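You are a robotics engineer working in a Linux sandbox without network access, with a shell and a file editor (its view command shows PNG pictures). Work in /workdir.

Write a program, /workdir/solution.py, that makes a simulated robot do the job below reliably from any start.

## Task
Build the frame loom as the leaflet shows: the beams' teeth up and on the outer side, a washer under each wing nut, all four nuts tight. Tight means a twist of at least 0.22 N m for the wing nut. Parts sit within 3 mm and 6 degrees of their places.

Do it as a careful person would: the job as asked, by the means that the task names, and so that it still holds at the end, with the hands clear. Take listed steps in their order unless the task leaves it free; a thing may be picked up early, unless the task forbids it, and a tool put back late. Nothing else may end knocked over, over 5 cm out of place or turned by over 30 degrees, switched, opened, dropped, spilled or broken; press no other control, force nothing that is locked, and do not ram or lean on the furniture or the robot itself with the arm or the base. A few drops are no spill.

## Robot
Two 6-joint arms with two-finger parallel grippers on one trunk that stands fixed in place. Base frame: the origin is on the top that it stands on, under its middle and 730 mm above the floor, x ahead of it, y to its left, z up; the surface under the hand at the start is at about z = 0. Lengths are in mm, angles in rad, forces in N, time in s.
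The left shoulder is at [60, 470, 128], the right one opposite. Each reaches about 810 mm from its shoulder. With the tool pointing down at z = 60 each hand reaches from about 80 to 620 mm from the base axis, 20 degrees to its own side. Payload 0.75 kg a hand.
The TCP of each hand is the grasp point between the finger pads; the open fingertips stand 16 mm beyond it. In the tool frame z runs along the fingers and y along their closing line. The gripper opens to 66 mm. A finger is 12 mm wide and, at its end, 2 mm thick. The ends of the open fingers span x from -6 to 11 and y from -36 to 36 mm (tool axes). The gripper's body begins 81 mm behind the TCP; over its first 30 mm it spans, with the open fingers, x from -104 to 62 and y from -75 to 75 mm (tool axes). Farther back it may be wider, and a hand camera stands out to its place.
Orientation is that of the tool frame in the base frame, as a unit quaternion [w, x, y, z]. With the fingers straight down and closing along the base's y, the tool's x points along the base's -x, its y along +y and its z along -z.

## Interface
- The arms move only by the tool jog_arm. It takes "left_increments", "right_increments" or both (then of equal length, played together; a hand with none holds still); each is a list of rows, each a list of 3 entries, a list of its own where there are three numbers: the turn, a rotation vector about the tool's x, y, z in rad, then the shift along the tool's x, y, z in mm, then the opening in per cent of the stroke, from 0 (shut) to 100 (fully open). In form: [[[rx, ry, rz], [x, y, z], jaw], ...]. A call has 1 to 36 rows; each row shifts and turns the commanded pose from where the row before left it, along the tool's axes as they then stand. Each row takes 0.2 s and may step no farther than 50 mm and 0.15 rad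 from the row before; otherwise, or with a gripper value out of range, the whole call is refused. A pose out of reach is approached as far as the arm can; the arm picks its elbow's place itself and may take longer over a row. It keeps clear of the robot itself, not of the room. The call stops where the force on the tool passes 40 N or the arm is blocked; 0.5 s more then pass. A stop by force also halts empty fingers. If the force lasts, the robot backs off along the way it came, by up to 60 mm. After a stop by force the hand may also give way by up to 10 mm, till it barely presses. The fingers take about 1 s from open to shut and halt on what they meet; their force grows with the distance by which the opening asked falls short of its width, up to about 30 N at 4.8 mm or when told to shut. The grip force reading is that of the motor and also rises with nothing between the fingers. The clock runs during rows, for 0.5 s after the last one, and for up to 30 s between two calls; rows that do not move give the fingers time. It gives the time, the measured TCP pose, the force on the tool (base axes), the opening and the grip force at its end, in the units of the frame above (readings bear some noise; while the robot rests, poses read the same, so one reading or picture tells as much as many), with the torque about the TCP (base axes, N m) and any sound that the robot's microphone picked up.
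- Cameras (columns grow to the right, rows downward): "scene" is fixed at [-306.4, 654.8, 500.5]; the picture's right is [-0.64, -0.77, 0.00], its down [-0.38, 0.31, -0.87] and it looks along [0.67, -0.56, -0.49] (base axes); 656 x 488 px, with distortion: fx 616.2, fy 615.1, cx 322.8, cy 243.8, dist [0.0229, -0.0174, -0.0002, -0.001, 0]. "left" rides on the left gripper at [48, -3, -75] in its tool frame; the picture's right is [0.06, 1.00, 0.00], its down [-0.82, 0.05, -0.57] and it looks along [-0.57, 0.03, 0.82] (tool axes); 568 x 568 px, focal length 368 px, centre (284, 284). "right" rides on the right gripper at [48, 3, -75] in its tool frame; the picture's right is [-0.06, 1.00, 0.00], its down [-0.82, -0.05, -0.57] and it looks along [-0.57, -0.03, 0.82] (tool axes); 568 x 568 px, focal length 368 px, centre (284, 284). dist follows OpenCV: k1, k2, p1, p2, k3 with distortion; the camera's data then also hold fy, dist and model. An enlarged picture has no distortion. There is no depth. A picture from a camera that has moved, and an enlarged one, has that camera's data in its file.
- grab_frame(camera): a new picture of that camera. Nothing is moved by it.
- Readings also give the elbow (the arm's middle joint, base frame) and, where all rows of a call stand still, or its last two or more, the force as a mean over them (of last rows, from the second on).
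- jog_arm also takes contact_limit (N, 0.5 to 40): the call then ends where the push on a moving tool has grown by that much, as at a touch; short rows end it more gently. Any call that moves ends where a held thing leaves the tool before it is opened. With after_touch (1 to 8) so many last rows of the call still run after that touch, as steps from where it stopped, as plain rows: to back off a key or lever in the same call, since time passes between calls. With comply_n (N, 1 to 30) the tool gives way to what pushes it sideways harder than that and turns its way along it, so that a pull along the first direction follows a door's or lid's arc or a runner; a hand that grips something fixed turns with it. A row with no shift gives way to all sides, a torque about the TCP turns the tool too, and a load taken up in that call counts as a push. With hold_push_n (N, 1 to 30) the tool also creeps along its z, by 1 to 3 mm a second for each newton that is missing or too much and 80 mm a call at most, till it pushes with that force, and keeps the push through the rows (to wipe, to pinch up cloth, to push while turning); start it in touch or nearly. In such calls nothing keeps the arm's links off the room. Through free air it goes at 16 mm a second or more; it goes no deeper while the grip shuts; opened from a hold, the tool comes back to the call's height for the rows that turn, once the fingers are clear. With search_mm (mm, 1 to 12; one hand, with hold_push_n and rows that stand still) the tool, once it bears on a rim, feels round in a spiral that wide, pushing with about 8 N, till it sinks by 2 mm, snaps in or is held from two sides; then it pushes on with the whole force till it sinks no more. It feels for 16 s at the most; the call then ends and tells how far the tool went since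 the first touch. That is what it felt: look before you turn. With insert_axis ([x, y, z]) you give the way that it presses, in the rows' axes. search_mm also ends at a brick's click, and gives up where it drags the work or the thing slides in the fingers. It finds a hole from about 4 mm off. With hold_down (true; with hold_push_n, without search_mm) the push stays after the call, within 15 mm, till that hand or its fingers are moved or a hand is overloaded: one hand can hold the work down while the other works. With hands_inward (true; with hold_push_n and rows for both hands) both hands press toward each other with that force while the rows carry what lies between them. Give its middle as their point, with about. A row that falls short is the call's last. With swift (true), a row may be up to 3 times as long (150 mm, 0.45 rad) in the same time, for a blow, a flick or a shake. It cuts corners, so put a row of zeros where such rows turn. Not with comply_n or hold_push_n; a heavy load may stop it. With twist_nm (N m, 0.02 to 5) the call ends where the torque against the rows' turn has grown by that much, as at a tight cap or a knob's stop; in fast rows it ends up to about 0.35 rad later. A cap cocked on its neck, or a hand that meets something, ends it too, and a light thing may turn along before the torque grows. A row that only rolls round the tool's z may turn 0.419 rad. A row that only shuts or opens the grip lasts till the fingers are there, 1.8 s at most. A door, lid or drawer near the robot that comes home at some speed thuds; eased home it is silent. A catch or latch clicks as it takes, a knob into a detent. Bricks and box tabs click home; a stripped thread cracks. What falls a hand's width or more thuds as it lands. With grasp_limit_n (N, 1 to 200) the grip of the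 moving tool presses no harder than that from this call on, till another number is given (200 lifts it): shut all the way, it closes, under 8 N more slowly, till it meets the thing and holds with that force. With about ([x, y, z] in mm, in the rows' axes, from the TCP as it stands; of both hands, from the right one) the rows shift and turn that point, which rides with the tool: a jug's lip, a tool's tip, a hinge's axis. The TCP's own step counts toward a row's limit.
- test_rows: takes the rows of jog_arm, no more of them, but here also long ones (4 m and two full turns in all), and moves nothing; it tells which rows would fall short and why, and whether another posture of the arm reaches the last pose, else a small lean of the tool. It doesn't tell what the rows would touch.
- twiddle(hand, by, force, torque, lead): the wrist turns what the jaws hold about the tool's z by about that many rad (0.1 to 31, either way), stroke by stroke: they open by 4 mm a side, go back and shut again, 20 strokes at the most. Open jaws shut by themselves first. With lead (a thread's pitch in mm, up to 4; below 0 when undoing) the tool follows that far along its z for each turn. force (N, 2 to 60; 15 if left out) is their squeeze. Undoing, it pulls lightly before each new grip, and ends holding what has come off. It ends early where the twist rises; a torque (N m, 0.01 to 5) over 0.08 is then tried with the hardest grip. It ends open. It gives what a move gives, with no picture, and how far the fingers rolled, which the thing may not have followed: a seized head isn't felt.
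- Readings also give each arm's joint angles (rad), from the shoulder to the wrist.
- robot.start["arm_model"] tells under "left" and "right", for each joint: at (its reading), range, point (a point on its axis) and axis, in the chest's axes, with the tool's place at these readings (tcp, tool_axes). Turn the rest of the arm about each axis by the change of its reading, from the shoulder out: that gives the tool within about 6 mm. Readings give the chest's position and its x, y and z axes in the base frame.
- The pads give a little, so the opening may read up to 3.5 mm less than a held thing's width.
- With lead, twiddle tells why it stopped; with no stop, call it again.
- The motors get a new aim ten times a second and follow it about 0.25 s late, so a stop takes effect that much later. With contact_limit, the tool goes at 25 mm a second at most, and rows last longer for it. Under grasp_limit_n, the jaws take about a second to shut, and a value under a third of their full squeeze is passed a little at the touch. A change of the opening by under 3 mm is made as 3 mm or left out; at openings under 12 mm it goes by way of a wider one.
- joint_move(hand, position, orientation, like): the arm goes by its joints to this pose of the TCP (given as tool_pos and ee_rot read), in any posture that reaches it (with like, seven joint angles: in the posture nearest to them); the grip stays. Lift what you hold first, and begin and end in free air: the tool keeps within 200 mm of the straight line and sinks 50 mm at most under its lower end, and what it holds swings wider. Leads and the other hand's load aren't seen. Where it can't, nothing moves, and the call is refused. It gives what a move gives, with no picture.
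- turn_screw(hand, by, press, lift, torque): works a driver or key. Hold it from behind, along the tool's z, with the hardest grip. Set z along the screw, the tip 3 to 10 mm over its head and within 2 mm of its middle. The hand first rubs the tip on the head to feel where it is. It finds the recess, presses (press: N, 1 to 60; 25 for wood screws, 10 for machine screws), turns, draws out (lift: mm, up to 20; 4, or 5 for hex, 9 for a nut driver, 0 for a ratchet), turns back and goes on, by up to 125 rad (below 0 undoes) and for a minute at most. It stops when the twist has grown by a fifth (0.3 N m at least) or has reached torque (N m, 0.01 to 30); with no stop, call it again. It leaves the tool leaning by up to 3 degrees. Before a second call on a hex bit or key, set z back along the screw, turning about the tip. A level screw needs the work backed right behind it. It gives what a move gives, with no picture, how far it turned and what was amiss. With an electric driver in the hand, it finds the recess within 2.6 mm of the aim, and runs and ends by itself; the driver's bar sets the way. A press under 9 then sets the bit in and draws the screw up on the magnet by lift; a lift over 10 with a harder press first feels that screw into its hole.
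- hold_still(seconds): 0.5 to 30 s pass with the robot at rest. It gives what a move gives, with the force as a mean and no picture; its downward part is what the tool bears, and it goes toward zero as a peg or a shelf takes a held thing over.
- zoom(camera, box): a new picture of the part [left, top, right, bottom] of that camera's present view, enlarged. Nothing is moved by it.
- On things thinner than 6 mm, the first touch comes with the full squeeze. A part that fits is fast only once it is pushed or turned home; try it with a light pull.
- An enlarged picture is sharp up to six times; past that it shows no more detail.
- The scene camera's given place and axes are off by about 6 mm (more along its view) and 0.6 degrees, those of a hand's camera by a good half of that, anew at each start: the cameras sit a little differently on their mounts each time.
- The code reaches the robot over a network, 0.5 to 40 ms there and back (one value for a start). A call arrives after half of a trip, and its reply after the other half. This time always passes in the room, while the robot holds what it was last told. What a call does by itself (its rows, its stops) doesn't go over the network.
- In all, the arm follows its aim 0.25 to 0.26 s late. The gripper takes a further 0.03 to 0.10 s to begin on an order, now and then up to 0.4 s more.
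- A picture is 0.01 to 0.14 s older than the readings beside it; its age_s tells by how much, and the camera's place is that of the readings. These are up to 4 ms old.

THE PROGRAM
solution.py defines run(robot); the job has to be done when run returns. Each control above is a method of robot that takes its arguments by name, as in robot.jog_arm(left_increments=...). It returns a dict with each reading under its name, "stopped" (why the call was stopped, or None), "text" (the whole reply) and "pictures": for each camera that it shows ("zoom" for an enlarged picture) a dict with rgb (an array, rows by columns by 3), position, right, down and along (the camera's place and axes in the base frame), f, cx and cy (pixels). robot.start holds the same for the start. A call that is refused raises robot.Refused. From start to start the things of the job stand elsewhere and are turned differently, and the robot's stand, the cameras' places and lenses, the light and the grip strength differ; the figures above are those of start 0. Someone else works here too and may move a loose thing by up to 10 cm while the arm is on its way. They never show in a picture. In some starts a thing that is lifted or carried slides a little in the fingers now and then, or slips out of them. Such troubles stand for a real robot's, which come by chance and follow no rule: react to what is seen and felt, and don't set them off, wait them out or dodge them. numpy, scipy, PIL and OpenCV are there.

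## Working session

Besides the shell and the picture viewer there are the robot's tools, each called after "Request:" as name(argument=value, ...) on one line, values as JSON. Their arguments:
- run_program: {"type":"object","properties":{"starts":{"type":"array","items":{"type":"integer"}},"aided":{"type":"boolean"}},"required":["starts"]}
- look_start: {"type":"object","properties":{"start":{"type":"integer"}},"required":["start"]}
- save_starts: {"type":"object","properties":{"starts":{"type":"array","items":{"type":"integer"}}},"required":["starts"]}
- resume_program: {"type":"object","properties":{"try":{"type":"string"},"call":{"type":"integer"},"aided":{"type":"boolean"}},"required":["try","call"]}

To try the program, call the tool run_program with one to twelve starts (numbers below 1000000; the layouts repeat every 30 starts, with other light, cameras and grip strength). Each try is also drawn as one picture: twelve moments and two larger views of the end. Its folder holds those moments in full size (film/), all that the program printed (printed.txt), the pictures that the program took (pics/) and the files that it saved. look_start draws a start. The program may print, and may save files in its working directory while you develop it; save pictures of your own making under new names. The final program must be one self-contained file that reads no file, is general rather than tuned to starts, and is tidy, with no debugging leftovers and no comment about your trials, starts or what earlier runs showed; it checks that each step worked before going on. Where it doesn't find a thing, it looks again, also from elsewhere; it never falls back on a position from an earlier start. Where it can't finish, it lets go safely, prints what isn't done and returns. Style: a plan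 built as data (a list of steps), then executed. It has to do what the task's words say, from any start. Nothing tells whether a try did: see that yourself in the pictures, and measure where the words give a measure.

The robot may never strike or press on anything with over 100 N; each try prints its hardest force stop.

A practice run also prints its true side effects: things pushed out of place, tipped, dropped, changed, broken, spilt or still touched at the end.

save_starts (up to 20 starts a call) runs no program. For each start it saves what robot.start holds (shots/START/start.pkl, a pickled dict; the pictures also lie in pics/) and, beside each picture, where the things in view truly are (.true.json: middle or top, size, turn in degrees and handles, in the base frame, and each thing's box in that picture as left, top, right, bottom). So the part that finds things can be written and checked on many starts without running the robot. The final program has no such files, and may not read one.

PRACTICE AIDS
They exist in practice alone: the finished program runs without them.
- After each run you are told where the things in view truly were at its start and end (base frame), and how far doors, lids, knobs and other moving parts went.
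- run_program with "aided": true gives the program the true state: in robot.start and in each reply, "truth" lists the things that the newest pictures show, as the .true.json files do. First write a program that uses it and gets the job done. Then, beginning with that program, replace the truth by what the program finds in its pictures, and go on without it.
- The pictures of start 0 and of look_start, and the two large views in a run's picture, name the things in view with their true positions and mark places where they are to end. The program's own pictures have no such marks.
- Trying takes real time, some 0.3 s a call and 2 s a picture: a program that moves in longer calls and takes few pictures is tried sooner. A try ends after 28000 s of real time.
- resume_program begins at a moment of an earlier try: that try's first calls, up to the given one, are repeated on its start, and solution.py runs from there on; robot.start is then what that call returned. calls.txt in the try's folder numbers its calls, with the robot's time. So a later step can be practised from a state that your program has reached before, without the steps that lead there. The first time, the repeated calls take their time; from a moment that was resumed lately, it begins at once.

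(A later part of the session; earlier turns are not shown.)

View /workdir/tmp/a.jpg

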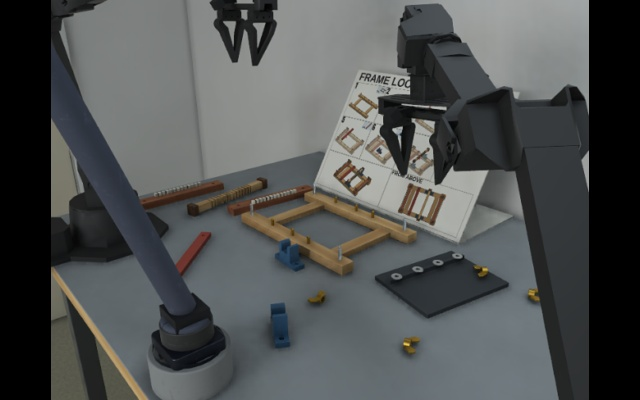

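```bash
cd /workdir && ls && wc -l src/*.py && cat src/10_geometry.py && cat src/50_bench.py
```

```text
dev
pics
runs
shots
solution.py
src
start0
tmp
tools
    92 src/10_geometry.py
   124 src/20_shapes.py
   193 src/25_parts.py
   299 src/30_vision.py
   324 src/40_arm.py
   317 src/50_bench.py
   500 src/60_hands.py
   429 src/70_loom.py
    51 src/80_plan.py
  2329 total
"""Builds the frame loom: beams, washers, wing nuts, lease stick, heddle blocks, heddle bar."""
from collections import Counter
from contextlib import suppress
from functools import lru_cache
from itertools import islice, product

import cv2
import numpy as np

cv2.setNumThreads(1)
rad, deg, norm = np.radians, np.degrees, np.linalg.norm
EX, EY, EZ = np.eye(3)


# ---------------------------------------------------------------- rigid motions

def rot(vector):
    return cv2.Rodrigues(np.asarray(vector, float))[0]


def rot_log(R):
    sine = np.array([R[2, 1] - R[1, 2], R[0, 2] - R[2, 0], R[1, 0] - R[0, 1]]) / 2
    angle = np.arctan2(norm(sine), (np.trace(R) - 1) / 2)
    if angle > 3:
        return cv2.Rodrigues(np.ascontiguousarray(R))[0].ravel()
    return sine * (angle / norm(sine) if angle > 1e-9 else 1)


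def rot_x(a):
    c, s = np.cos(a), np.sin(a)
    return np.array([[1, 0, 0], [0, c, -s], [0, s, c]])


def rot_y(a):
    c, s = np.cos(a), np.sin(a)
    return np.array([[c, 0, s], [0, 1, 0], [-s, 0, c]])


def rot_z(a):
    c, s = np.cos(a), np.sin(a)
    return np.array([[c, -s, 0], [s, c, 0], [0, 0, 1]])


def pose(R=None, p=(0, 0, 0)):
    T = np.eye(4)
    if R is not None:
        T[:3, :3] = R
    T[:3, 3] = p
    return T


def shift(x=0.0, y=0.0, z=0.0):
    return pose(None, (x, y, z))


def flat(x, y, yaw, z=0.0):
    return pose(rot_z(yaw), (x, y, z))


def inv(T):
    return pose(T[:3, :3].T, -T[:3, :3].T @ T[:3, 3])


def apply(T, points):
    return np.asarray(points, float) @ T[:3, :3].T + T[:3, 3]


def nudge(T, step):
    """T shifted by step[:3] and turned about its own origin by step[3:], along the outer axes."""
    return pose(rot(step[3:]) @ T[:3, :3], T[:3, 3] + step[:3])


def gap(A, B):
    """The step for which nudge(A, step) is B."""
    return np.concatenate([B[:3, 3] - A[:3, 3], rot_log(B[:3, :3] @ A[:3, :3].T)])


def unit(v):
    v = np.asarray(v, float)
    return v / np.maximum(norm(v, axis=-1, keepdims=True), 1e-12)


def wrap(a):
    return (a + np.pi) % (2 * np.pi) - np.pi


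def yaw_of(T):
    return np.arctan2(T[1, 0], T[0, 0])


def dot(a, b):
    return (a * b).sum(-1)


# ---------------------------------------------------------------- what lies on the bench

FLOOR = (90, -330), (610, 520)
BEARERS = BOARD, FRAME, WARP_BEAM, BLOCK


class Thing:
    """A thing whose pose is kept relative to its parent: the table (None), a hand or the frame."""

    def __init__(self, kind, T):
        self.kind, self.shape, self.parent, self.local = kind, kind.shape, None, T
        self.lost, self.fell, self.propped, self.tried, self.missed_at = False, False, False, Counter(), []

    @property
    def T(self):
        return self.local if self.parent is None else self.parent.T @ self.local

    @property
    def middle(self):
        return apply(self.T, self.shape.middle)

    @property
    def upright(self):
        return self.T[2, 2] > 0.8

    @property
    def known(self):
        return not (self.lost or getattr(self.parent, 'lost', False))

    def attach(self, parent, T):
        self.parent, self.local = parent, T if parent is None else inv(parent.T) @ T

    def bears(self, point):
        """Whether the point lies on one of the thing's ridges."""
        (x, y, z), (out, half, height) = apply(inv(self.T), point), RIDGES[self.kind]
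        return bool(self.upright and abs(abs(x) - out) < 9 and abs(y) < half + 5 and abs(z - height - 1) < 4)

    def footprints(self):
        return [outline_of(apply(self.T, points))
                for points in (self.shape.corners if self.kind is STAND else [self.shape.tips])]


def outline_of(points, rim=0.0):
    """The convex outline of the points on the table, with a rim."""
    around = rim * np.array([rot_z(a)[0, :2] for a in np.arange(8) * np.pi / 4])
    return cv2.convexHull((points[:, None, :2] + around).reshape(-1, 2).astype(np.float32))[:, 0]


def levelled(T):
    return flat(T[0, 3], T[1, 3], yaw_of(T))


def squared(T):
    """The orientation of T, turned the least so that its steepest axis is plumb."""
    steepest = T[:3, np.argmax(abs(T[2, :3]))]
    axis = np.cross(steepest * np.sign(steepest[2]), EZ)
    return rot(unit(axis) * np.arcsin(norm(axis))) @ T[:3, :3]


def turned_like(T, other):
    """T, turned about the vertical to lie as much like the other pose as it can."""
    M = other[:3, :3] @ T[:3, :3].T
    return nudge(T, np.eye(6)[5] * np.arctan2(M[1, 0] - M[0, 1], M[0, 0] + M[1, 1]))


def faced_up(T):
    """The pose of the same washer, with its axis upward and its y level."""
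    axis = T[:3, 2] * np.sign(T[2, 2])
    R = rot_z(np.arctan2(axis[1], axis[0])) @ rot_y(np.arccos(min(1, axis[2])))
    return pose(R, apply(T, WASHER.shape.middle)) @ shift(*-WASHER.shape.middle)


def settled(shape, T):
    return grounded(shape, pose(squared(T), T[:3, 3]))


class Bench:
    """Finds the things and keeps track of them."""

    def __init__(self):
        self.things, self.sights = [Thing(STAND, np.eye(4))], []

    def all(self, kind):
        return [thing for thing in self.things if thing.kind is kind]

    def missing(self, kind):
        return kind.count - sum(not thing.lost for thing in self.all(kind))

    def blockers(self, but):
        return [(thing.shape, thing.T) for thing in self.things if thing is not but and thing.known]

    def floor_plan(self, skip, reserved):
        """A function that tells how far points are from the things, the reserved outlines and the border."""
        corner, free = np.array(FLOOR[0]), np.zeros(np.ptp(FLOOR, axis=0)[::-1] // 2, np.uint8)
        free[1:-1, 1:-1] = 1
        for outline in [o for thing in self.things if thing is not skip for o in thing.footprints()] + list(reserved):
            cv2.fillConvexPoly(free, ((outline - corner) / 2).round().astype(np.int32), 0)
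        distances = 2 * cv2.distanceTransform(free, cv2.DIST_L2, 5)

        def spare(points):
            i = np.clip((points[..., :2] - corner) / 2, 0, np.array(free.shape[::-1]) - 1).round().astype(int)
            return distances[i[..., 1], i[..., 0]]

        return spare

    def clearance(self, shape, T, skip=(), most=15.0):
        """How near the shape at T comes to the things, up to most."""
        centre, skin = apply(T, shape.middle), None
        for thing in self.things:
            if thing in skip or norm(thing.middle - centre) > shape.size + thing.shape.size + most:
                continue
            to_thing = inv(thing.T) @ T
            most = thing.shape.distance(apply(to_thing, shape.skin), most)
            most = shape.distance(apply(inv(to_thing), thing.shape.skin), max(most, 0)) if most > 0 else most
            if most <= 0:
                break
        return most

    def unexplained(self, view, but=None, through=(BOARD,)):
        free = ~view.blocked
        for thing in self.things:
            if thing is not but and thing.known and thing.kind not in through:
                free &= ~view.cover(thing.shape, thing.T, 4 if thing.shape.size > 150 else 2)
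        return free

    def featureless(self, view):
        """The pixels at which no edge and no small part of a known thing is to be seen."""
        edges = np.zeros(view.blocked.shape, np.uint8)
        for shape, T in self.blockers(None):
            at, depth = view.pixels(apply(T, shape.X))
            columns, rows = at[(depth > 15) & (abs(at - view.c) < view.c).all(1)].round().astype(int).T
            edges[rows, columns] = 1
        width = int(6 * view.f / view.T[2, 3]) | 1
        return self.unexplained(view, through=BEARERS) & (cv2.dilate(edges, np.ones((width, width))) == 0)

    def level_at(self, kind, view, pixel):
        """The height at which a thing lies that shows at this pixel."""
        levels = [0.0]
        for thing in self.things:
            if kind.shape.size < 50 and thing.known and thing.upright and thing.kind in BEARERS and thing.kind is not kind:
                for corners in thing.shape.corners:
                    top = apply(thing.T, corners)
                    point = view.ground(pixel, top[:, 2].max() + kind.shape.middle[2])
                    if np.ptp(corners, axis=0)[:2].min() > 19 and cv2.pointPolygonTest(outline_of(top), point[:2], False) > 0:
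                        levels.append(top[:, 2].max())
            if kind is WASHER and thing.known and thing.kind in RIDGES:
                height = RIDGES[thing.kind][2]
                levels += [height] * thing.bears(view.ground(pixel, height + 1))
        return max(levels)

    def can_lie(self, shape, T):
        """Whether a thing at T would be borne by something, and be within nothing."""
        things = [thing for thing in self.things if thing.known]
        sunk = min([lowest(shape, T)] + [thing.shape.distance(apply(inv(thing.T) @ T, shape.skin), 0) for thing in things])
        return sunk > -4.5 and min(lowest(shape, T), self.clearance(shape, T, set(self.things) - set(things), 5)) < 4.5

    def detect(self, view, kind, spread, free, blockers=(), fallen=False):
        """Fits of the kind to the patches of its colour; what has fallen may lie aslant and on top of things."""
        free, fits, rests = free.copy(), [], kind.rests + kind.tumbles * fallen
        for _, point in patches(view, kind, free, 0)[:kind.count + 3]:
            if any(kind.shape.distance(apply(inv(f.T), [point]), 8) < 8 for f in fits):
                continue
            pixel = view.pixels(point)[0]
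            level, reach, tries = self.level_at(kind, view, pixel), kind.shape.size / 10 + 1, []
            heights = {level} | ({0, 18, 36} if kind.shape.size > 30 else set()) if fallen else ()
            for odds, z, loose, mm in [(1, level, spread, reach)] + [(0.8, z, kind.propped, reach + 4) for z in heights]:
                for T in match(view, kind, rests, view.ground(pixel, z + kind.shape.middle[2]), free, z):
                    f = Fit(kind.shape, T, loose(T), [view], mm, blockers)
                    f.propped = odds < 1
                    if not fallen or self.can_lie(kind.shape, f.T):
                        tries.append((odds * f.merit, f))
            for _, f in sorted(tries, key=lambda way: -way[0])[:1]:
                f.shows, f.fill = filling(view, kind, f.T, free)
                TRACE.append((kind.name, f.share, f.shows, f.fill, f.count, apply(f.T, kind.shape.middle), view, f.T, f.firm))
                if f.share > 0.5 and f.firm > 0.35 and f.count > 13 and f.shows > 0.45 and f.fill > 0.55:
                    fits.append(f)
                    free &= ~view.cover(kind.shape, f.T, 2)
        return fits

    def detect_washer(self, view, point):
        """The fit, if there is one, of a washer that lies in any way near the point in an enlarged picture."""
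        shape, pixel, free, tries = WASHER.shape, view.pixels(point)[0], ~view.blocked, []
        for other in self.all(WASHER):
            if other.known and norm(other.middle - point) < 70:
                free &= ~view.cover(shape, Fit(shape, other.T, spread_of(3, 1, 1, 1), [view], 5).T, 0.7)
        level = self.level_at(WASHER, view, pixel)
        leaning = [rot_z(rad(yaw)) @ rot_y(rad(tilt)) for tilt in (25, 50, 70, 90) for yaw in range(0, 360, 20)]
        ways = [(1, [np.eye(3)], z, spread_of(3, 0.03, 0.3, 0.01), 1) for z in {0, level}]
        for odds, attitudes, z, spread, most in ways + [(0.7, leaning, level + 7, WASHER.propped(None), 5)]:
            for T in match_edges(view, shape, [pose(R, view.ground(pixel, z)) for R in attitudes], free)[:most]:
                f = Fit(shape, T, spread, [view], 2, self.blockers(None))
                f.T, f.propped = faced_up(f.T), odds < 1
                TRACE.append(('washer', f.share, f.firm, f.count, f.T, f.propped, self.can_lie(shape, f.T), view, f))
                if f.share > 0.6 and f.firm > 0.5 and f.count > 60 and self.can_lie(shape, f.T) and not self.taken(WASHER, f.T):
                    tries.append((odds * f.merit, f))
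        return [f for _, f in sorted(tries, key=lambda way: -way[0])[:1]]

    def sight_fingers(self, arm, views):
        """In the mean of many pictures the fingers stand out against an even ground."""
        mean = sum(view.rgb.astype(np.float32) for view in views) / len(views)
        view = View(dict(rgb=mean, f=views[0].f, cx=views[0].c[0] + 0.5, cy=views[0].c[1] + 0.5), arm.grey)
        view.q, view.opening = views[0].q, views[0].opening
        arm.place(view).blocked[:] = False
        spread = spread_about(view.tool, view.T[:3, 3], 4, 0.4)
        f = Fit(hand_shape(view.opening, False, 0.5), view.tool, spread, [view], 8)
        TRACE.append(('finger', f.share))
        if f.share > 0.7:
            self.sights.append(Sight(arm, view, None, f.T, spread_of(0.1, 0.15, 0.5, 0.5)))
            calibrate(self.sights)
            arm.calibrated = True

    def sight_marks(self, arm, view, kinds):
        """Calibrates the arm further on those big things of which there is only one."""
        def spread(T):
            return spread_about(T, view.T[:3, 3], 8, 4)

        for kind in kinds:
            arm.place(view)
            known = self.all(kind)
            settled = len({id(sight.q) for sight in self.sights if sight.arm is arm and sight.thing}) > 2
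            fits = [Fit(kind.shape, thing.T, spread(thing.T), [view], 14) for thing in known]
            fits = [f for f in fits if f.share > 0.6 and f.count > 60]
            if not fits and not (known and settled):
                fits = self.detect(view, kind, spread, self.unexplained(view, *known))
            for f in fits[:1]:
                thing = known[0] if known else Thing(kind, levelled(f.T))
                if abs(wrap(yaw_of(f.T) - yaw_of(thing.T))) > np.pi / 2:
                    f.T = f.T @ flat(0, 0, np.pi)
                if norm(gap(f.T, thing.T) / [90, 90, 90, 0.3, 0.3, 0.3]) < 1:
                    floor = spread_about(f.T, view.T[:3, 3], *((0.15, 0.03) if kind is FRAME else (0.4, 0.1)))
                    self.things += [] if known else [thing]
                    self.sights.append(Sight(arm, view, thing, f.T, f.covariance + floor))
                    calibrate(self.sights)
        view.cache.clear()

    def find_leaflet(self, views):
        """The leaflet's foot is a long border between the table and what looks white from everywhere."""
        cells = np.stack(np.meshgrid(np.arange(250, 850, 5.0), np.arange(-450, 600, 5.0), 0), -1)[:, :, 0]
        white, looks = 0, 0.5
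        for view in views:
            at = view.pixels(cells)[0].astype(np.float32)
            free = (~view.blocked).astype(np.float32)
            white = white + cv2.remap(view.likeness(PAPER) * free, at, None, cv2.INTER_LINEAR)
            looks = looks + cv2.remap(free, at, None, cv2.INTER_LINEAR)
            view.cache.clear()
        x, y = np.meshgrid(np.arange(-20, 21) * 5.0, np.arange(-52, 53) * 5.0)
        peaks = []
        for yaw in rad(np.arange(-16, 17, 2)):
            deep, wide = x * np.cos(yaw) + y * np.sin(yaw), abs(y * np.cos(yaw) - x * np.sin(yaw))
            stencil = 2 * ((deep > 0) & (deep < 25) & (wide < 210)) - ((abs(deep) < 25) & (wide < 245))
            score = cv2.matchTemplate((white / looks).astype(np.float32), stencil.astype(np.float32), cv2.TM_CCORR)
            _, best, _, (i, j) = cv2.minMaxLoc(score)
            peaks.append((best / (stencil > 0).sum(), flat(*cells[j + 52, i + 20, :2], yaw)))
        best, T = max(peaks, key=lambda peak: peak[0])
        if best > 0.15:
            foot = apply(T, np.linspace(-210 * EY, 210 * EY, 15))
            views = sorted(views, key=lambda view: (abs(view.pixels(foot)[0] - view.c) > view.c).any(1).sum())[:10]
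            f = Fit(LEAFLET.shape, T, spread_of(15, 1, 0.3, 3), views, 15, self.blockers(None))
            self.things.append(Thing(LEAFLET, f.T if f.share > 0.5 else T))
            for view in views:
                view.cache.clear()

    def taken(self, kind, T):
        """Whether a thing of the kind is known to be about there."""
        return any(thing.known and norm(thing.middle - apply(T, kind.shape.middle)) < 10 for thing in self.all(kind))

    def admit(self, kind, f):
        """Takes the fit for a thing that is missing, unless such a thing was twice not found there."""
        misses = [T for thing in self.all(kind) for T in thing.missed_at if norm(gap(T, f.T)[:3]) < 5]
        if len(misses) >= 2 or not self.missing(kind) or self.taken(kind, f.T):
            return
        if len(self.all(kind)) < kind.count:
            self.things.append(Thing(kind, f.T))
            return
        lost = [thing for thing in self.all(kind) if thing.lost]
        thing = min(lost, key=lambda thing: norm(thing.T[:3, 3] - f.T[:3, 3]))
        note('found', thing, f.T, f.share, f.firm, int(f.count), f.propped, gap(thing.T, f.T)[:3], truth_of(thing, f.T))
        if kind is FRAME:
            f.T = levelled(f.T) @ flat(0, 0, np.pi * (f.T[:3, 0] @ thing.T[:3, 0] < 0))
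        thing.attach(None, f.T)
        thing.lost, thing.fell, thing.propped = False, True, f.propped

    def gather(self, views, through=(BOARD,)):
        """Adds the things that are missing and show in these pictures, also on top of the kinds in through."""
        for kind, view in product(KINDS, views):
            fallen = bool(kind.grips) and kind is not FRAME and any(thing.lost for thing in self.all(kind))
            if self.missing(kind) and not (fallen and kind is WASHER):
                free = self.unexplained(view, through=[other for other in through if other is not kind])
                fits = self.detect(view, kind, kind.spread, free, self.blockers(None), fallen)
                for f in sorted(fits, key=lambda f: -f.firm):
                    self.admit(kind, f)
                view.cache.clear()
        for board in self.all(BOARD):
            if sum(apply(inv(board.T), washer.middle)[0] for washer in self.all(WASHER) if self.perch(washer) is board) > 0:
                board.local = board.local @ flat(0, 0, np.pi)

    def perch(self, thing):
        """The thing on whose ridge this one lies, if it is a washer."""
        if thing.kind is WASHER and thing.parent is None:
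            return next((base for base in self.things if base.kind in RIDGES and base.bears(thing.middle)), None)
        return None

    def doubt(self, view):
        """Marks the loose things as lost that ought to show in this picture and do not."""
        for thing in self.things:
            if thing.kind in KINDS and thing.known and thing.parent is None:
                free = self.unexplained(view, thing)
                shows, fill = filling(view, thing.kind, thing.T, free)
                if shows > 0.5 and fill < 0.65:
                    f = Fit(thing.shape, thing.T, thing.kind.spread(thing.T), [view], 8, self.blockers(thing))
                    thing.lost = f.share < 0.4
                    note('doubt', thing, shows, fill, f.share)


TRACE = __import__("collections").deque(maxlen=0)
```

```bash
cd /workdir && cat src/80_plan.py && cat src/40_arm.py
```

```text
# ---------------------------------------------------------------- the plan

TRIES = 30


def plan(job):
    """The leaflet's steps, as (what is to be done, action, arguments)."""
    near, every = np.sign(job.frame.T[1, 0]), range(0, 360, 30)
    beams = [Seat(WARP_BEAM, 130 * end, 0, RAIL, [90 - 90 * end], BOLT_TOP - RAIL) for end in (near, -near)]
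    washers = [Seat(WASHER, x, y, BEAM_TOP, every, BOLT_TOP - BEAM_TOP) for x, y in BOLTS]
    nuts = [Seat(NUT, x, y, BEAM_TOP + 1.6, every, BOLT_TOP - BEAM_TOP - 1.6) for x, y in BOLTS]
    stick = Seat(STICK, -60, 0, RAIL, [0, 180], PEG_TOP - RAIL)
    blocks = [Seat(BLOCK, 25, y, RAIL, [0, 180], PEG_TOP - RAIL) for y in (-85, 85)]
    bar = Seat(BAR, 25, 0, RAIL + 20, [0, 180], 16, blocks)
    return [('first warp beam', job.mount, beams[:1]),
            ('frame within reach', job.draw_frame, []),
            ('second warp beam', job.mount, beams[1:]),
            *[('washer %d' % (i + 1), job.mount, [seat]) for i, seat in enumerate(washers)],
            *[('wing nut %d' % (i + 1), job.tighten, [seat]) for i, seat in enumerate(nuts)],
            ('lease stick', job.mount, [stick]),
            *[('heddle block %d' % (i + 1), job.mount, [seat]) for i, seat in enumerate(blocks)],
            ('heddle bar', job.mount, [bar])]


def attempt(job, name, action, arguments):
    """Does one step, setting things right and trying anew where it fails; tells whether it got done."""
    for tried in range(TRIES):
        try:
            if tried:
                job.recover()
            action(*arguments)
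            return True
        except Exception as trouble:
            print('%s: %s' % (name, trouble))
            note('TROUBLE', name, trouble, '' if isinstance(trouble, (Trouble, Stopped)) else __import__('traceback').format_exc())
    return False


def run(robot):
    job = Loom(robot)
    undone = ['finding the frame']
    if attempt(job, 'looking round', job.survey, []):
        steps = plan(job)
        while steps and attempt(job, *steps[0]):
            steps.pop(0)
        undone = [name for name, _, _ in steps]
    attempt(job, 'freeing the hands', job.recover, [])
    attempt(job, 'drawing back', job.retire, [])
    print('Not done: ' + ', '.join(undone) if undone else 'The loom is built.')


# ---------------------------------------------------------------- arms

LIMITS = np.array([[-2.5, -1.6, 0.5, -1.9, 0.12, -3.0], [2.5, 1.2, 3.0, 1.9, 2.15, 3.0]])
LINKS = [(0, 0, 0), (0, 0, 0), (59.55, 0, 300), (0, 0, 200), (0, 0, 100), (0, 0, 199.8)]
UPPER, FORE, HAND, KINK = np.hypot(59.55, 300), 300.0, 199.8, np.arctan2(59.55, 300)
STROKE = 66.0
# how far off the base, the joint zeros, the camera mount and the sag of three joints may be
DOUBTS = np.r_[6, 6, 3, 0.012, 0.012, 0.02, rad([2, 2, 2, 4, 3, 4]), 4, 4, 4, [0.006] * 3, [0.01] * 3]


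class Stopped(Exception):
    """A move ended before its last row."""


def chain(q):
    """The joints' poses, from the shoulder; the last one is the tool's."""
    R, p, joints = np.eye(3), np.zeros(3), []
    for angle, link, turn in zip(q, LINKS, (rot_z, rot_y, rot_y, rot_z, rot_y, rot_z)):
        p = p + R @ link
        R = R @ turn(angle)
        joints.append(pose(R, p))
    return joints


def forward(q):
    return chain(q)[-1]


def sagging(q):
    """How the joints give under the arm's weight, for each of the three sag figures."""
    fore = np.sin(q[1] + q[2])
    return np.eye(6)[:, [1, 2, 4]] * [(np.sin(q[1] + 0.2) + fore) / 2, fore, np.sin(q[1] + q[2] + q[4])]


def backward(T):
    """The joint angles for a pose of the tool; beyond reach the elbow is straight."""
    x, y, z = T[:3, 3] - HAND * T[:3, 2]
    cosine = np.clip((x * x + y * y + z * z - UPPER ** 2 - FORE ** 2) / (2 * UPPER * FORE), -1, 1)
    bend, waist = np.arccos(cosine), np.arctan2(y, x)
    lean = np.arctan2(np.hypot(x, y), z) - np.arctan2(FORE * np.sin(bend), UPPER + FORE * cosine) - KINK
    M = (rot_z(waist) @ rot_y(lean + bend + KINK)).T @ T[:3, :3]
    return np.array([waist, lean, bend + KINK, np.arctan2(M[1, 2], M[0, 2]),
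                     np.arccos(np.clip(M[2, 2], -1, 1)), np.arctan2(M[2, 1], -M[2, 0])])


def from_quaternion(wxyz):
    w, v = wxyz[0], np.array(wxyz[1:])
    return rot(unit(v) * 2 * np.arctan2(norm(v), w))


def to_quaternion(R):
    turn = rot_log(R)
    return [np.cos(norm(turn) / 2), *unit(turn) * np.sin(norm(turn) / 2)]


def camera_pose(picture):
    u, _, v = np.linalg.svd(np.array([picture['right'], picture['down'], picture['along']]).T)
    return pose(u @ v, picture['position'])


def turning(axes, centres, point):
    return np.c_[np.cross(axes, point - centres), axes].T


def between(A, B, pace, turn=0.12):
    """Poses along the straight way from A to B."""
    step = gap(A, B)
    n = int(max(1, np.ceil(norm(step[:3]) / pace), np.ceil(norm(step[3:]) / turn)))
    return [nudge(A, step * i / n) for i in range(1, n + 1)]


def joint_steps(a, b, pace):
    """Joint angles from a to b, so that the tool moves by about pace at a time."""
    n = int(max(norm(forward(a)[:3, 3] - forward(b)[:3, 3]) / pace, abs(b - a).max() * 280 / pace)) + 1
    return [a + (b - a) * i / n for i in range(1, n + 1)]


class Arm:
    """Moves one arm. Poses are true ones, as far as the calibration in self.errors tells."""

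    def __init__(self, robot, side):
        self.robot, self.side = robot, side
        start = robot.start
        self.shoulder = shift(*np.add(start['arm_model'][side]['point'][1], start['chest position']))
        hand = 1 if side == 'left' else -1
        self.given_mount = pose(rot_z(rad(90 - 3.43 * hand)) @ rot_x(rad(-35.07)), (48, -2.88 * hand, -74.7))
        self.errors, self.calibrated, self.skews, self.grey = np.zeros(len(DOUBTS)), False, [], None
        self.lens = {key: start['pictures'][side][key] for key in ('f', 'cx')}
        self.note(start)
        self.aim, self.bias, self.way = self.q.copy(), np.zeros(6), np.zeros(6)
        self.jaw, self.held, self.width = STROKE, None, 0.0

    def note(self, reply):
        self.read = pose(from_quaternion(reply[self.side + '_ee_rot']), reply[self.side + '_tool_pos'])
        self.q, self.elbow = self.joints_of(self.read), reply[self.side + '_joint angles'][3]
        self.opening, self.force = reply[self.side + '_opening'], norm(reply[self.side + '_force'])
        self.twist = -self.read[:3, 2] @ reply[self.side + '_torque']

    def joints_of(self, read):
        return backward(inv(self.shoulder) @ read)

    @property
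    def base(self):
        return nudge(self.shoulder, self.errors[:6])

    @property
    def mount(self):
        return nudge(self.given_mount, self.errors[12:18])

    @property
    def T(self):
        return self.tool_at(self.q)

    def offsets(self, q):
        return self.errors[6:12] + sagging(q) @ self.errors[18:]

    def tool_at(self, q):
        return self.base @ forward(q + self.offsets(q))

    def slopes(self, q, point):
        """How each joint shifts and turns what is at this point."""
        joints = self.base @ np.array(chain(q + self.offsets(q)))
        return turning(joints[range(6), :3, [2, 1, 1, 2, 1, 2]], joints[:, :3, 3], point)

    def solve(self, T, slack=0.0):
        """The joint readings at which the tool truly stands at T, or None; they may be cut short by slack."""
        true = backward(inv(self.base) @ T)
        q = true - self.offsets(true - self.offsets(true))
        q[5] = self.q[5] + wrap(q[5] - self.q[5]) if abs(q[5]) > 3 else q[5]
        return np.clip(q, *LIMITS) if (abs(np.clip(q, *LIMITS) - q) <= slack).all() else None

    @staticmethod
    def friction(q):
        """How far each joint trails its aim while it moves."""
        load = (np.sin(q[1] + 0.2) + np.sin(q[1] + q[2])) / 2
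        return rad([0.2, 0.15 + 0.5 * load, 0.33, 0.08, 0.05, 0.25])

    def send(self, aims, jaws, **options):
        """Plays one row for each of the aims, which are joint angles."""
        last, rows = forward(self.aim), []
        for aim, jaw in zip(aims, jaws):
            T = forward(aim)
            for part in between(last, T, 49, 0.148):
                step = inv(last) @ part
                rows.append([rot_log(step[:3, :3]).tolist(), step[:3, 3].tolist(), 100 * jaw / STROKE])
                last = part
        self.aim, self.jaw = aims[-1], jaws[-1]
        self.play(rows, **options)

    def play(self, rows, **options):
        for i in range(0, len(rows), 36):
            reply = self.robot.jog_arm(**{self.side + '_increments': rows[i:i + 36]}, **options)
            self.note(reply)
            short = [text for key, text in reply.items() if 'out of reach' in key]
            if reply['stopped'] or short:
                self.aim, self.way = self.q.copy(), np.zeros(6)
                raise Stopped(reply['stopped'] or 'the hand fell short in ' + short[0])

    def follow(self, path, jaw=None, learn=True):
        """Runs through joint angles, leading each joint by its friction."""
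        before = self.q
        heading, aims = np.zeros(6), []
        for q, last in zip(path, [before] + path[:-1]):
            heading = np.clip(heading + (q - last) / rad(0.06), -1, 1)
            aims.append(q + self.bias + heading * self.friction(q))
        self.way = heading
        self.send(aims, [self.jaw if jaw is None else jaw] * len(aims))
        if learn:
            moved = np.clip((self.q - before) / rad(0.1), -1, 1) if len(path) == 1 else heading
            band = self.friction(self.q)
            lag = self.aim - self.q
            bias = np.where(abs(moved) == 1, lag - moved * band, np.clip(self.bias, lag - 0.7 * band, lag + 0.7 * band))
            if abs(bias).max() > 0.045 and self.force < 10:
                # no free arm lags so much: its commanded pose is not the one on record
                note('REBASE', deg(bias), self.force)
                self.aim, bias = self.aim - bias, np.zeros(6)
            self.bias = bias.clip(-0.045, 0.045)

    def line(self, T, pace=30.0, jaw=None, learn=True):
        path = [self.solve(P, 0.05) for P in between(self.T, T, pace)]
        if any(q is None for q in path):
            raise Stopped('the way leads out of reach')
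        self.follow(path, jaw, learn)

    def creep(self, T, point, pace=4.0):
        """A short, exact step of the tool's point: the wrist makes up for big joints that would have to turn back."""
        weights = np.array([1, 1, 0.5, 25, 25, 80])
        miss = gap(self.T @ shift(*point), T @ shift(*point))
        slopes = self.slopes(self.q, apply(self.T, point))
        free, sinking = np.ones(6, bool), np.linalg.solve(slopes, np.eye(6)[2] * miss[2])
        for _ in range(4):
            step = np.linalg.lstsq(slopes * free * weights[:, None], miss * weights, rcond=None)[0] * free
            free[:3] &= ((step * self.way >= 0) | (step * sinking > rad(0.15) ** 2))[:3]
        way = np.where(abs(step) > rad(0.02), np.sign(step), self.way)
        wound = self.aim + (way - self.way) * self.friction(self.q)
        self.way, n = way, int(norm(miss[:3]) / pace) + 1
        self.send([wound + step * min(i, n) / n for i in range(1, n + 3)], [self.jaw] * (n + 2))
        note('  creep', miss * [1, 1, 1, 57.3, 57.3, 57.3], '->', gap(self.T @ shift(*point), T @ shift(*point)) * [1, 1, 1, 57.3, 57.3, 57.3], 'lag', deg(self.aim - self.q), way.astype(int))

    def swing(self, q, pace=40.0, jaw=None):
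        """Goes to the joint angles q with all joints turning evenly."""
        self.follow(joint_steps(self.q, q, pace), jaw)

    def unlock(self):
        """Bends an elbow that stands straight or beyond: it follows the shoulder when the stretched arm is lowered."""
        self.aim, straight = self.q.copy(), np.r_[self.q[0], 0.8, KINK, 0, 1.9, self.q[5]]
        outward = -unit(inv(forward(straight))[:3, 3] + HAND * EZ)
        with suppress(Stopped):
            self.send([straight], [STROKE])
        with suppress(Stopped):
            self.play([[[0, 0, 0], (8 * outward).tolist(), 100]] * 2)
        self.aim = straight
        self.send([straight + [0, -0.025, 0.2, 0, -0.175, 0], straight + [0, -0.13, 0.45, 0, -0.32, 0]], [STROKE] * 2)
        if self.elbow < 0.35:
            raise Stopped('the %s elbow does not bend' % self.side)

    def jump(self, q):
        """Goes to the joint angles q by the robot's own way, which sets the commanded pose anew."""
        if self.elbow < 0.35:
            self.unlock()
        T = self.shoulder @ forward(q)
        self.note(self.robot.joint_move(hand=self.side, position=T[:3, 3].tolist(), like=np.insert(q, 2, 0).tolist(),
                                        orientation=list(map(float, to_quaternion(T[:3, :3])))))
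        arrived = abs(self.q - q).max() < 0.06
        self.aim, self.way = q.copy() if arrived else self.q.copy(), np.zeros(6)
        if not arrived:
            raise Stopped('the %s arm does not get to its place' % self.side)

    def settle(self):
        """Takes the lead off the joints, which would else sink slowly on."""
        self.way = np.zeros(6)
        self.send([np.r_[(self.q + self.bias)[:5], self.aim[5]]], [self.jaw])

    def trim(self, T):
        """Eases the hand toward T, but for its roll, where it works in one place for long."""
        q = self.solve(T)
        if q is not None and norm(apply(T, 16 * EZ) - apply(self.T, 16 * EZ)) > 1:
            self.send([self.aim + 0.6 * (q - self.q) * (np.arange(6) < 5)], [self.jaw])

    def roll(self, angle, pace=0.4, **options):
        """Turns the last joint alone."""
        n = int(abs(angle) / pace) + 1
        self.aim = self.aim + angle * np.eye(6)[5]
        self.play([[[0, 0, angle / n], [0, 0, 0], 100 * self.jaw / STROKE]] * n, **options)

    def rest(self):
        self.send([self.aim], [self.jaw])

    def grip(self, jaw, **options):
        self.send([self.aim], [jaw], **options)

    def look(self, points=None, rim=0.0):
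        """A picture from the hand's camera, enlarged round the points if there are any."""
        if points is None:
            picture = self.robot.grab_frame(camera=self.side)['pictures'][self.side]
        else:
            local = apply(inv(self.T @ self.mount), points)
            at = local[:, :2] / np.maximum(local[:, 2:], 1) * self.lens['f'] + self.lens['cx']
            at = np.clip(at, 0, 2 * self.lens['cx'])
            half = np.ptp(at, axis=0).max() / 2 + 8 + rim * self.lens['f'] / max(60, local[:, 2].mean())
            half = np.clip(half, 50, self.lens['cx'])
            middle = np.clip((at.min(0) + at.max(0)) / 2, half, 2 * self.lens['cx'] - half)
            box = np.r_[middle - half, middle + half].round().astype(int).tolist()
            picture = self.robot.zoom(camera=self.side, box=box)['pictures']['zoom']
        read = camera_pose(picture) @ inv(self.given_mount)
        self.skews.append(read[:3, 3] - self.read[:3, 3])
        view = View(picture, self.grey)
        view.q, view.opening = self.joints_of(shift(*-np.median(self.skews, 0)) @ read), self.opening
        self.grey = view.grey if self.grey is None else self.grey
        return self.place(view)

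    def place(self, view):
        """Gives the view its camera's pose by the present calibration, and masks the fingers."""
        view.tool = self.tool_at(view.q)
        view.T = view.tool @ self.mount
        fingers = view.paint(hand_shape(round(view.opening), False), view.tool) >= 0
        width = int((1.2 if self.calibrated else 7) * view.f / 100) * 2 + 1
        view.blocked = cv2.dilate(fingers.astype(np.uint8), np.ones((width, width))) > 0
        return view


class Sight:
    """A thing's pose as a hand's camera saw it; the thing None stands for that hand's fingertips."""

    def __init__(self, arm, view, thing, T, covariance):
        self.arm, self.q, self.thing, self.seen = arm, view.q, thing, inv(view.T) @ T
        self.weight = np.linalg.inv(np.linalg.cholesky(covariance))

    def miss(self):
        """The weighted miss, and its slopes against the arm's errors."""
        arm = self.arm
        tool = arm.tool_at(self.q) if self.thing else np.eye(4)
        camera = tool @ arm.mount
        seen, target = (camera @ self.seen, self.thing.T) if self.thing else (camera @ self.seen @ PAD, PAD)
        at = seen[:3, 3]
        swing = arm.slopes(self.q, at) * bool(self.thing)
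        slopes = np.c_[np.c_[np.eye(6, 3), turning(np.eye(3), arm.base[:3, 3], at)] * bool(self.thing), swing,
                       np.eye(6, 3) @ tool[:3, :3], turning(tool[:3, :3].T, camera[:3, 3], at), swing @ sagging(self.q)]
        return self.weight @ gap(target, seen), self.weight @ slopes * DOUBTS


def calibrate(sights):
    """Fits the arms' errors, and the places of the things, to all the sights."""
    arms = list(dict.fromkeys(sight.arm for sight in sights))
    things = list(dict.fromkeys(sight.thing for sight in sights if sight.thing))
    n, slide = len(DOUBTS), np.eye(6)[:, [0, 1, 5]] * [50, 50, 0.2]
    for turn in range(6):
        miss, J = np.zeros((len(sights), 6)), np.zeros((len(sights), 6, n * len(arms) + 3 * len(things)))
        for i, sight in enumerate(sights):
            miss[i], J[i, :, n * arms.index(sight.arm):][:, :n] = sight.miss()
            if sight.thing:
                J[i, :, n * len(arms) + 3 * things.index(sight.thing):][:, :3] = -sight.weight @ slide
        J, sizes = J.reshape(miss.size, -1), norm(miss, axis=1)
        trust = 1 / (1 + (turn > 1) * (sizes / max(6, 2.5 * np.median(sizes))) ** 4)
        x = np.concatenate([arm.errors / DOUBTS for arm in arms] + [np.zeros(3 * len(things))])
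        weighted = J.T * np.repeat(trust, 6)
        step = -np.linalg.solve(weighted @ J + np.eye(len(x)), weighted @ miss.ravel() + x)
        for arm, change in zip(arms, step[:n * len(arms)].reshape(-1, n)):
            arm.errors = arm.errors + change * DOUBTS
        for thing, change in zip(things, step[n * len(arms):].reshape(-1, 3)):
            thing.local = nudge(thing.local, slide @ change)
    return sizes
```

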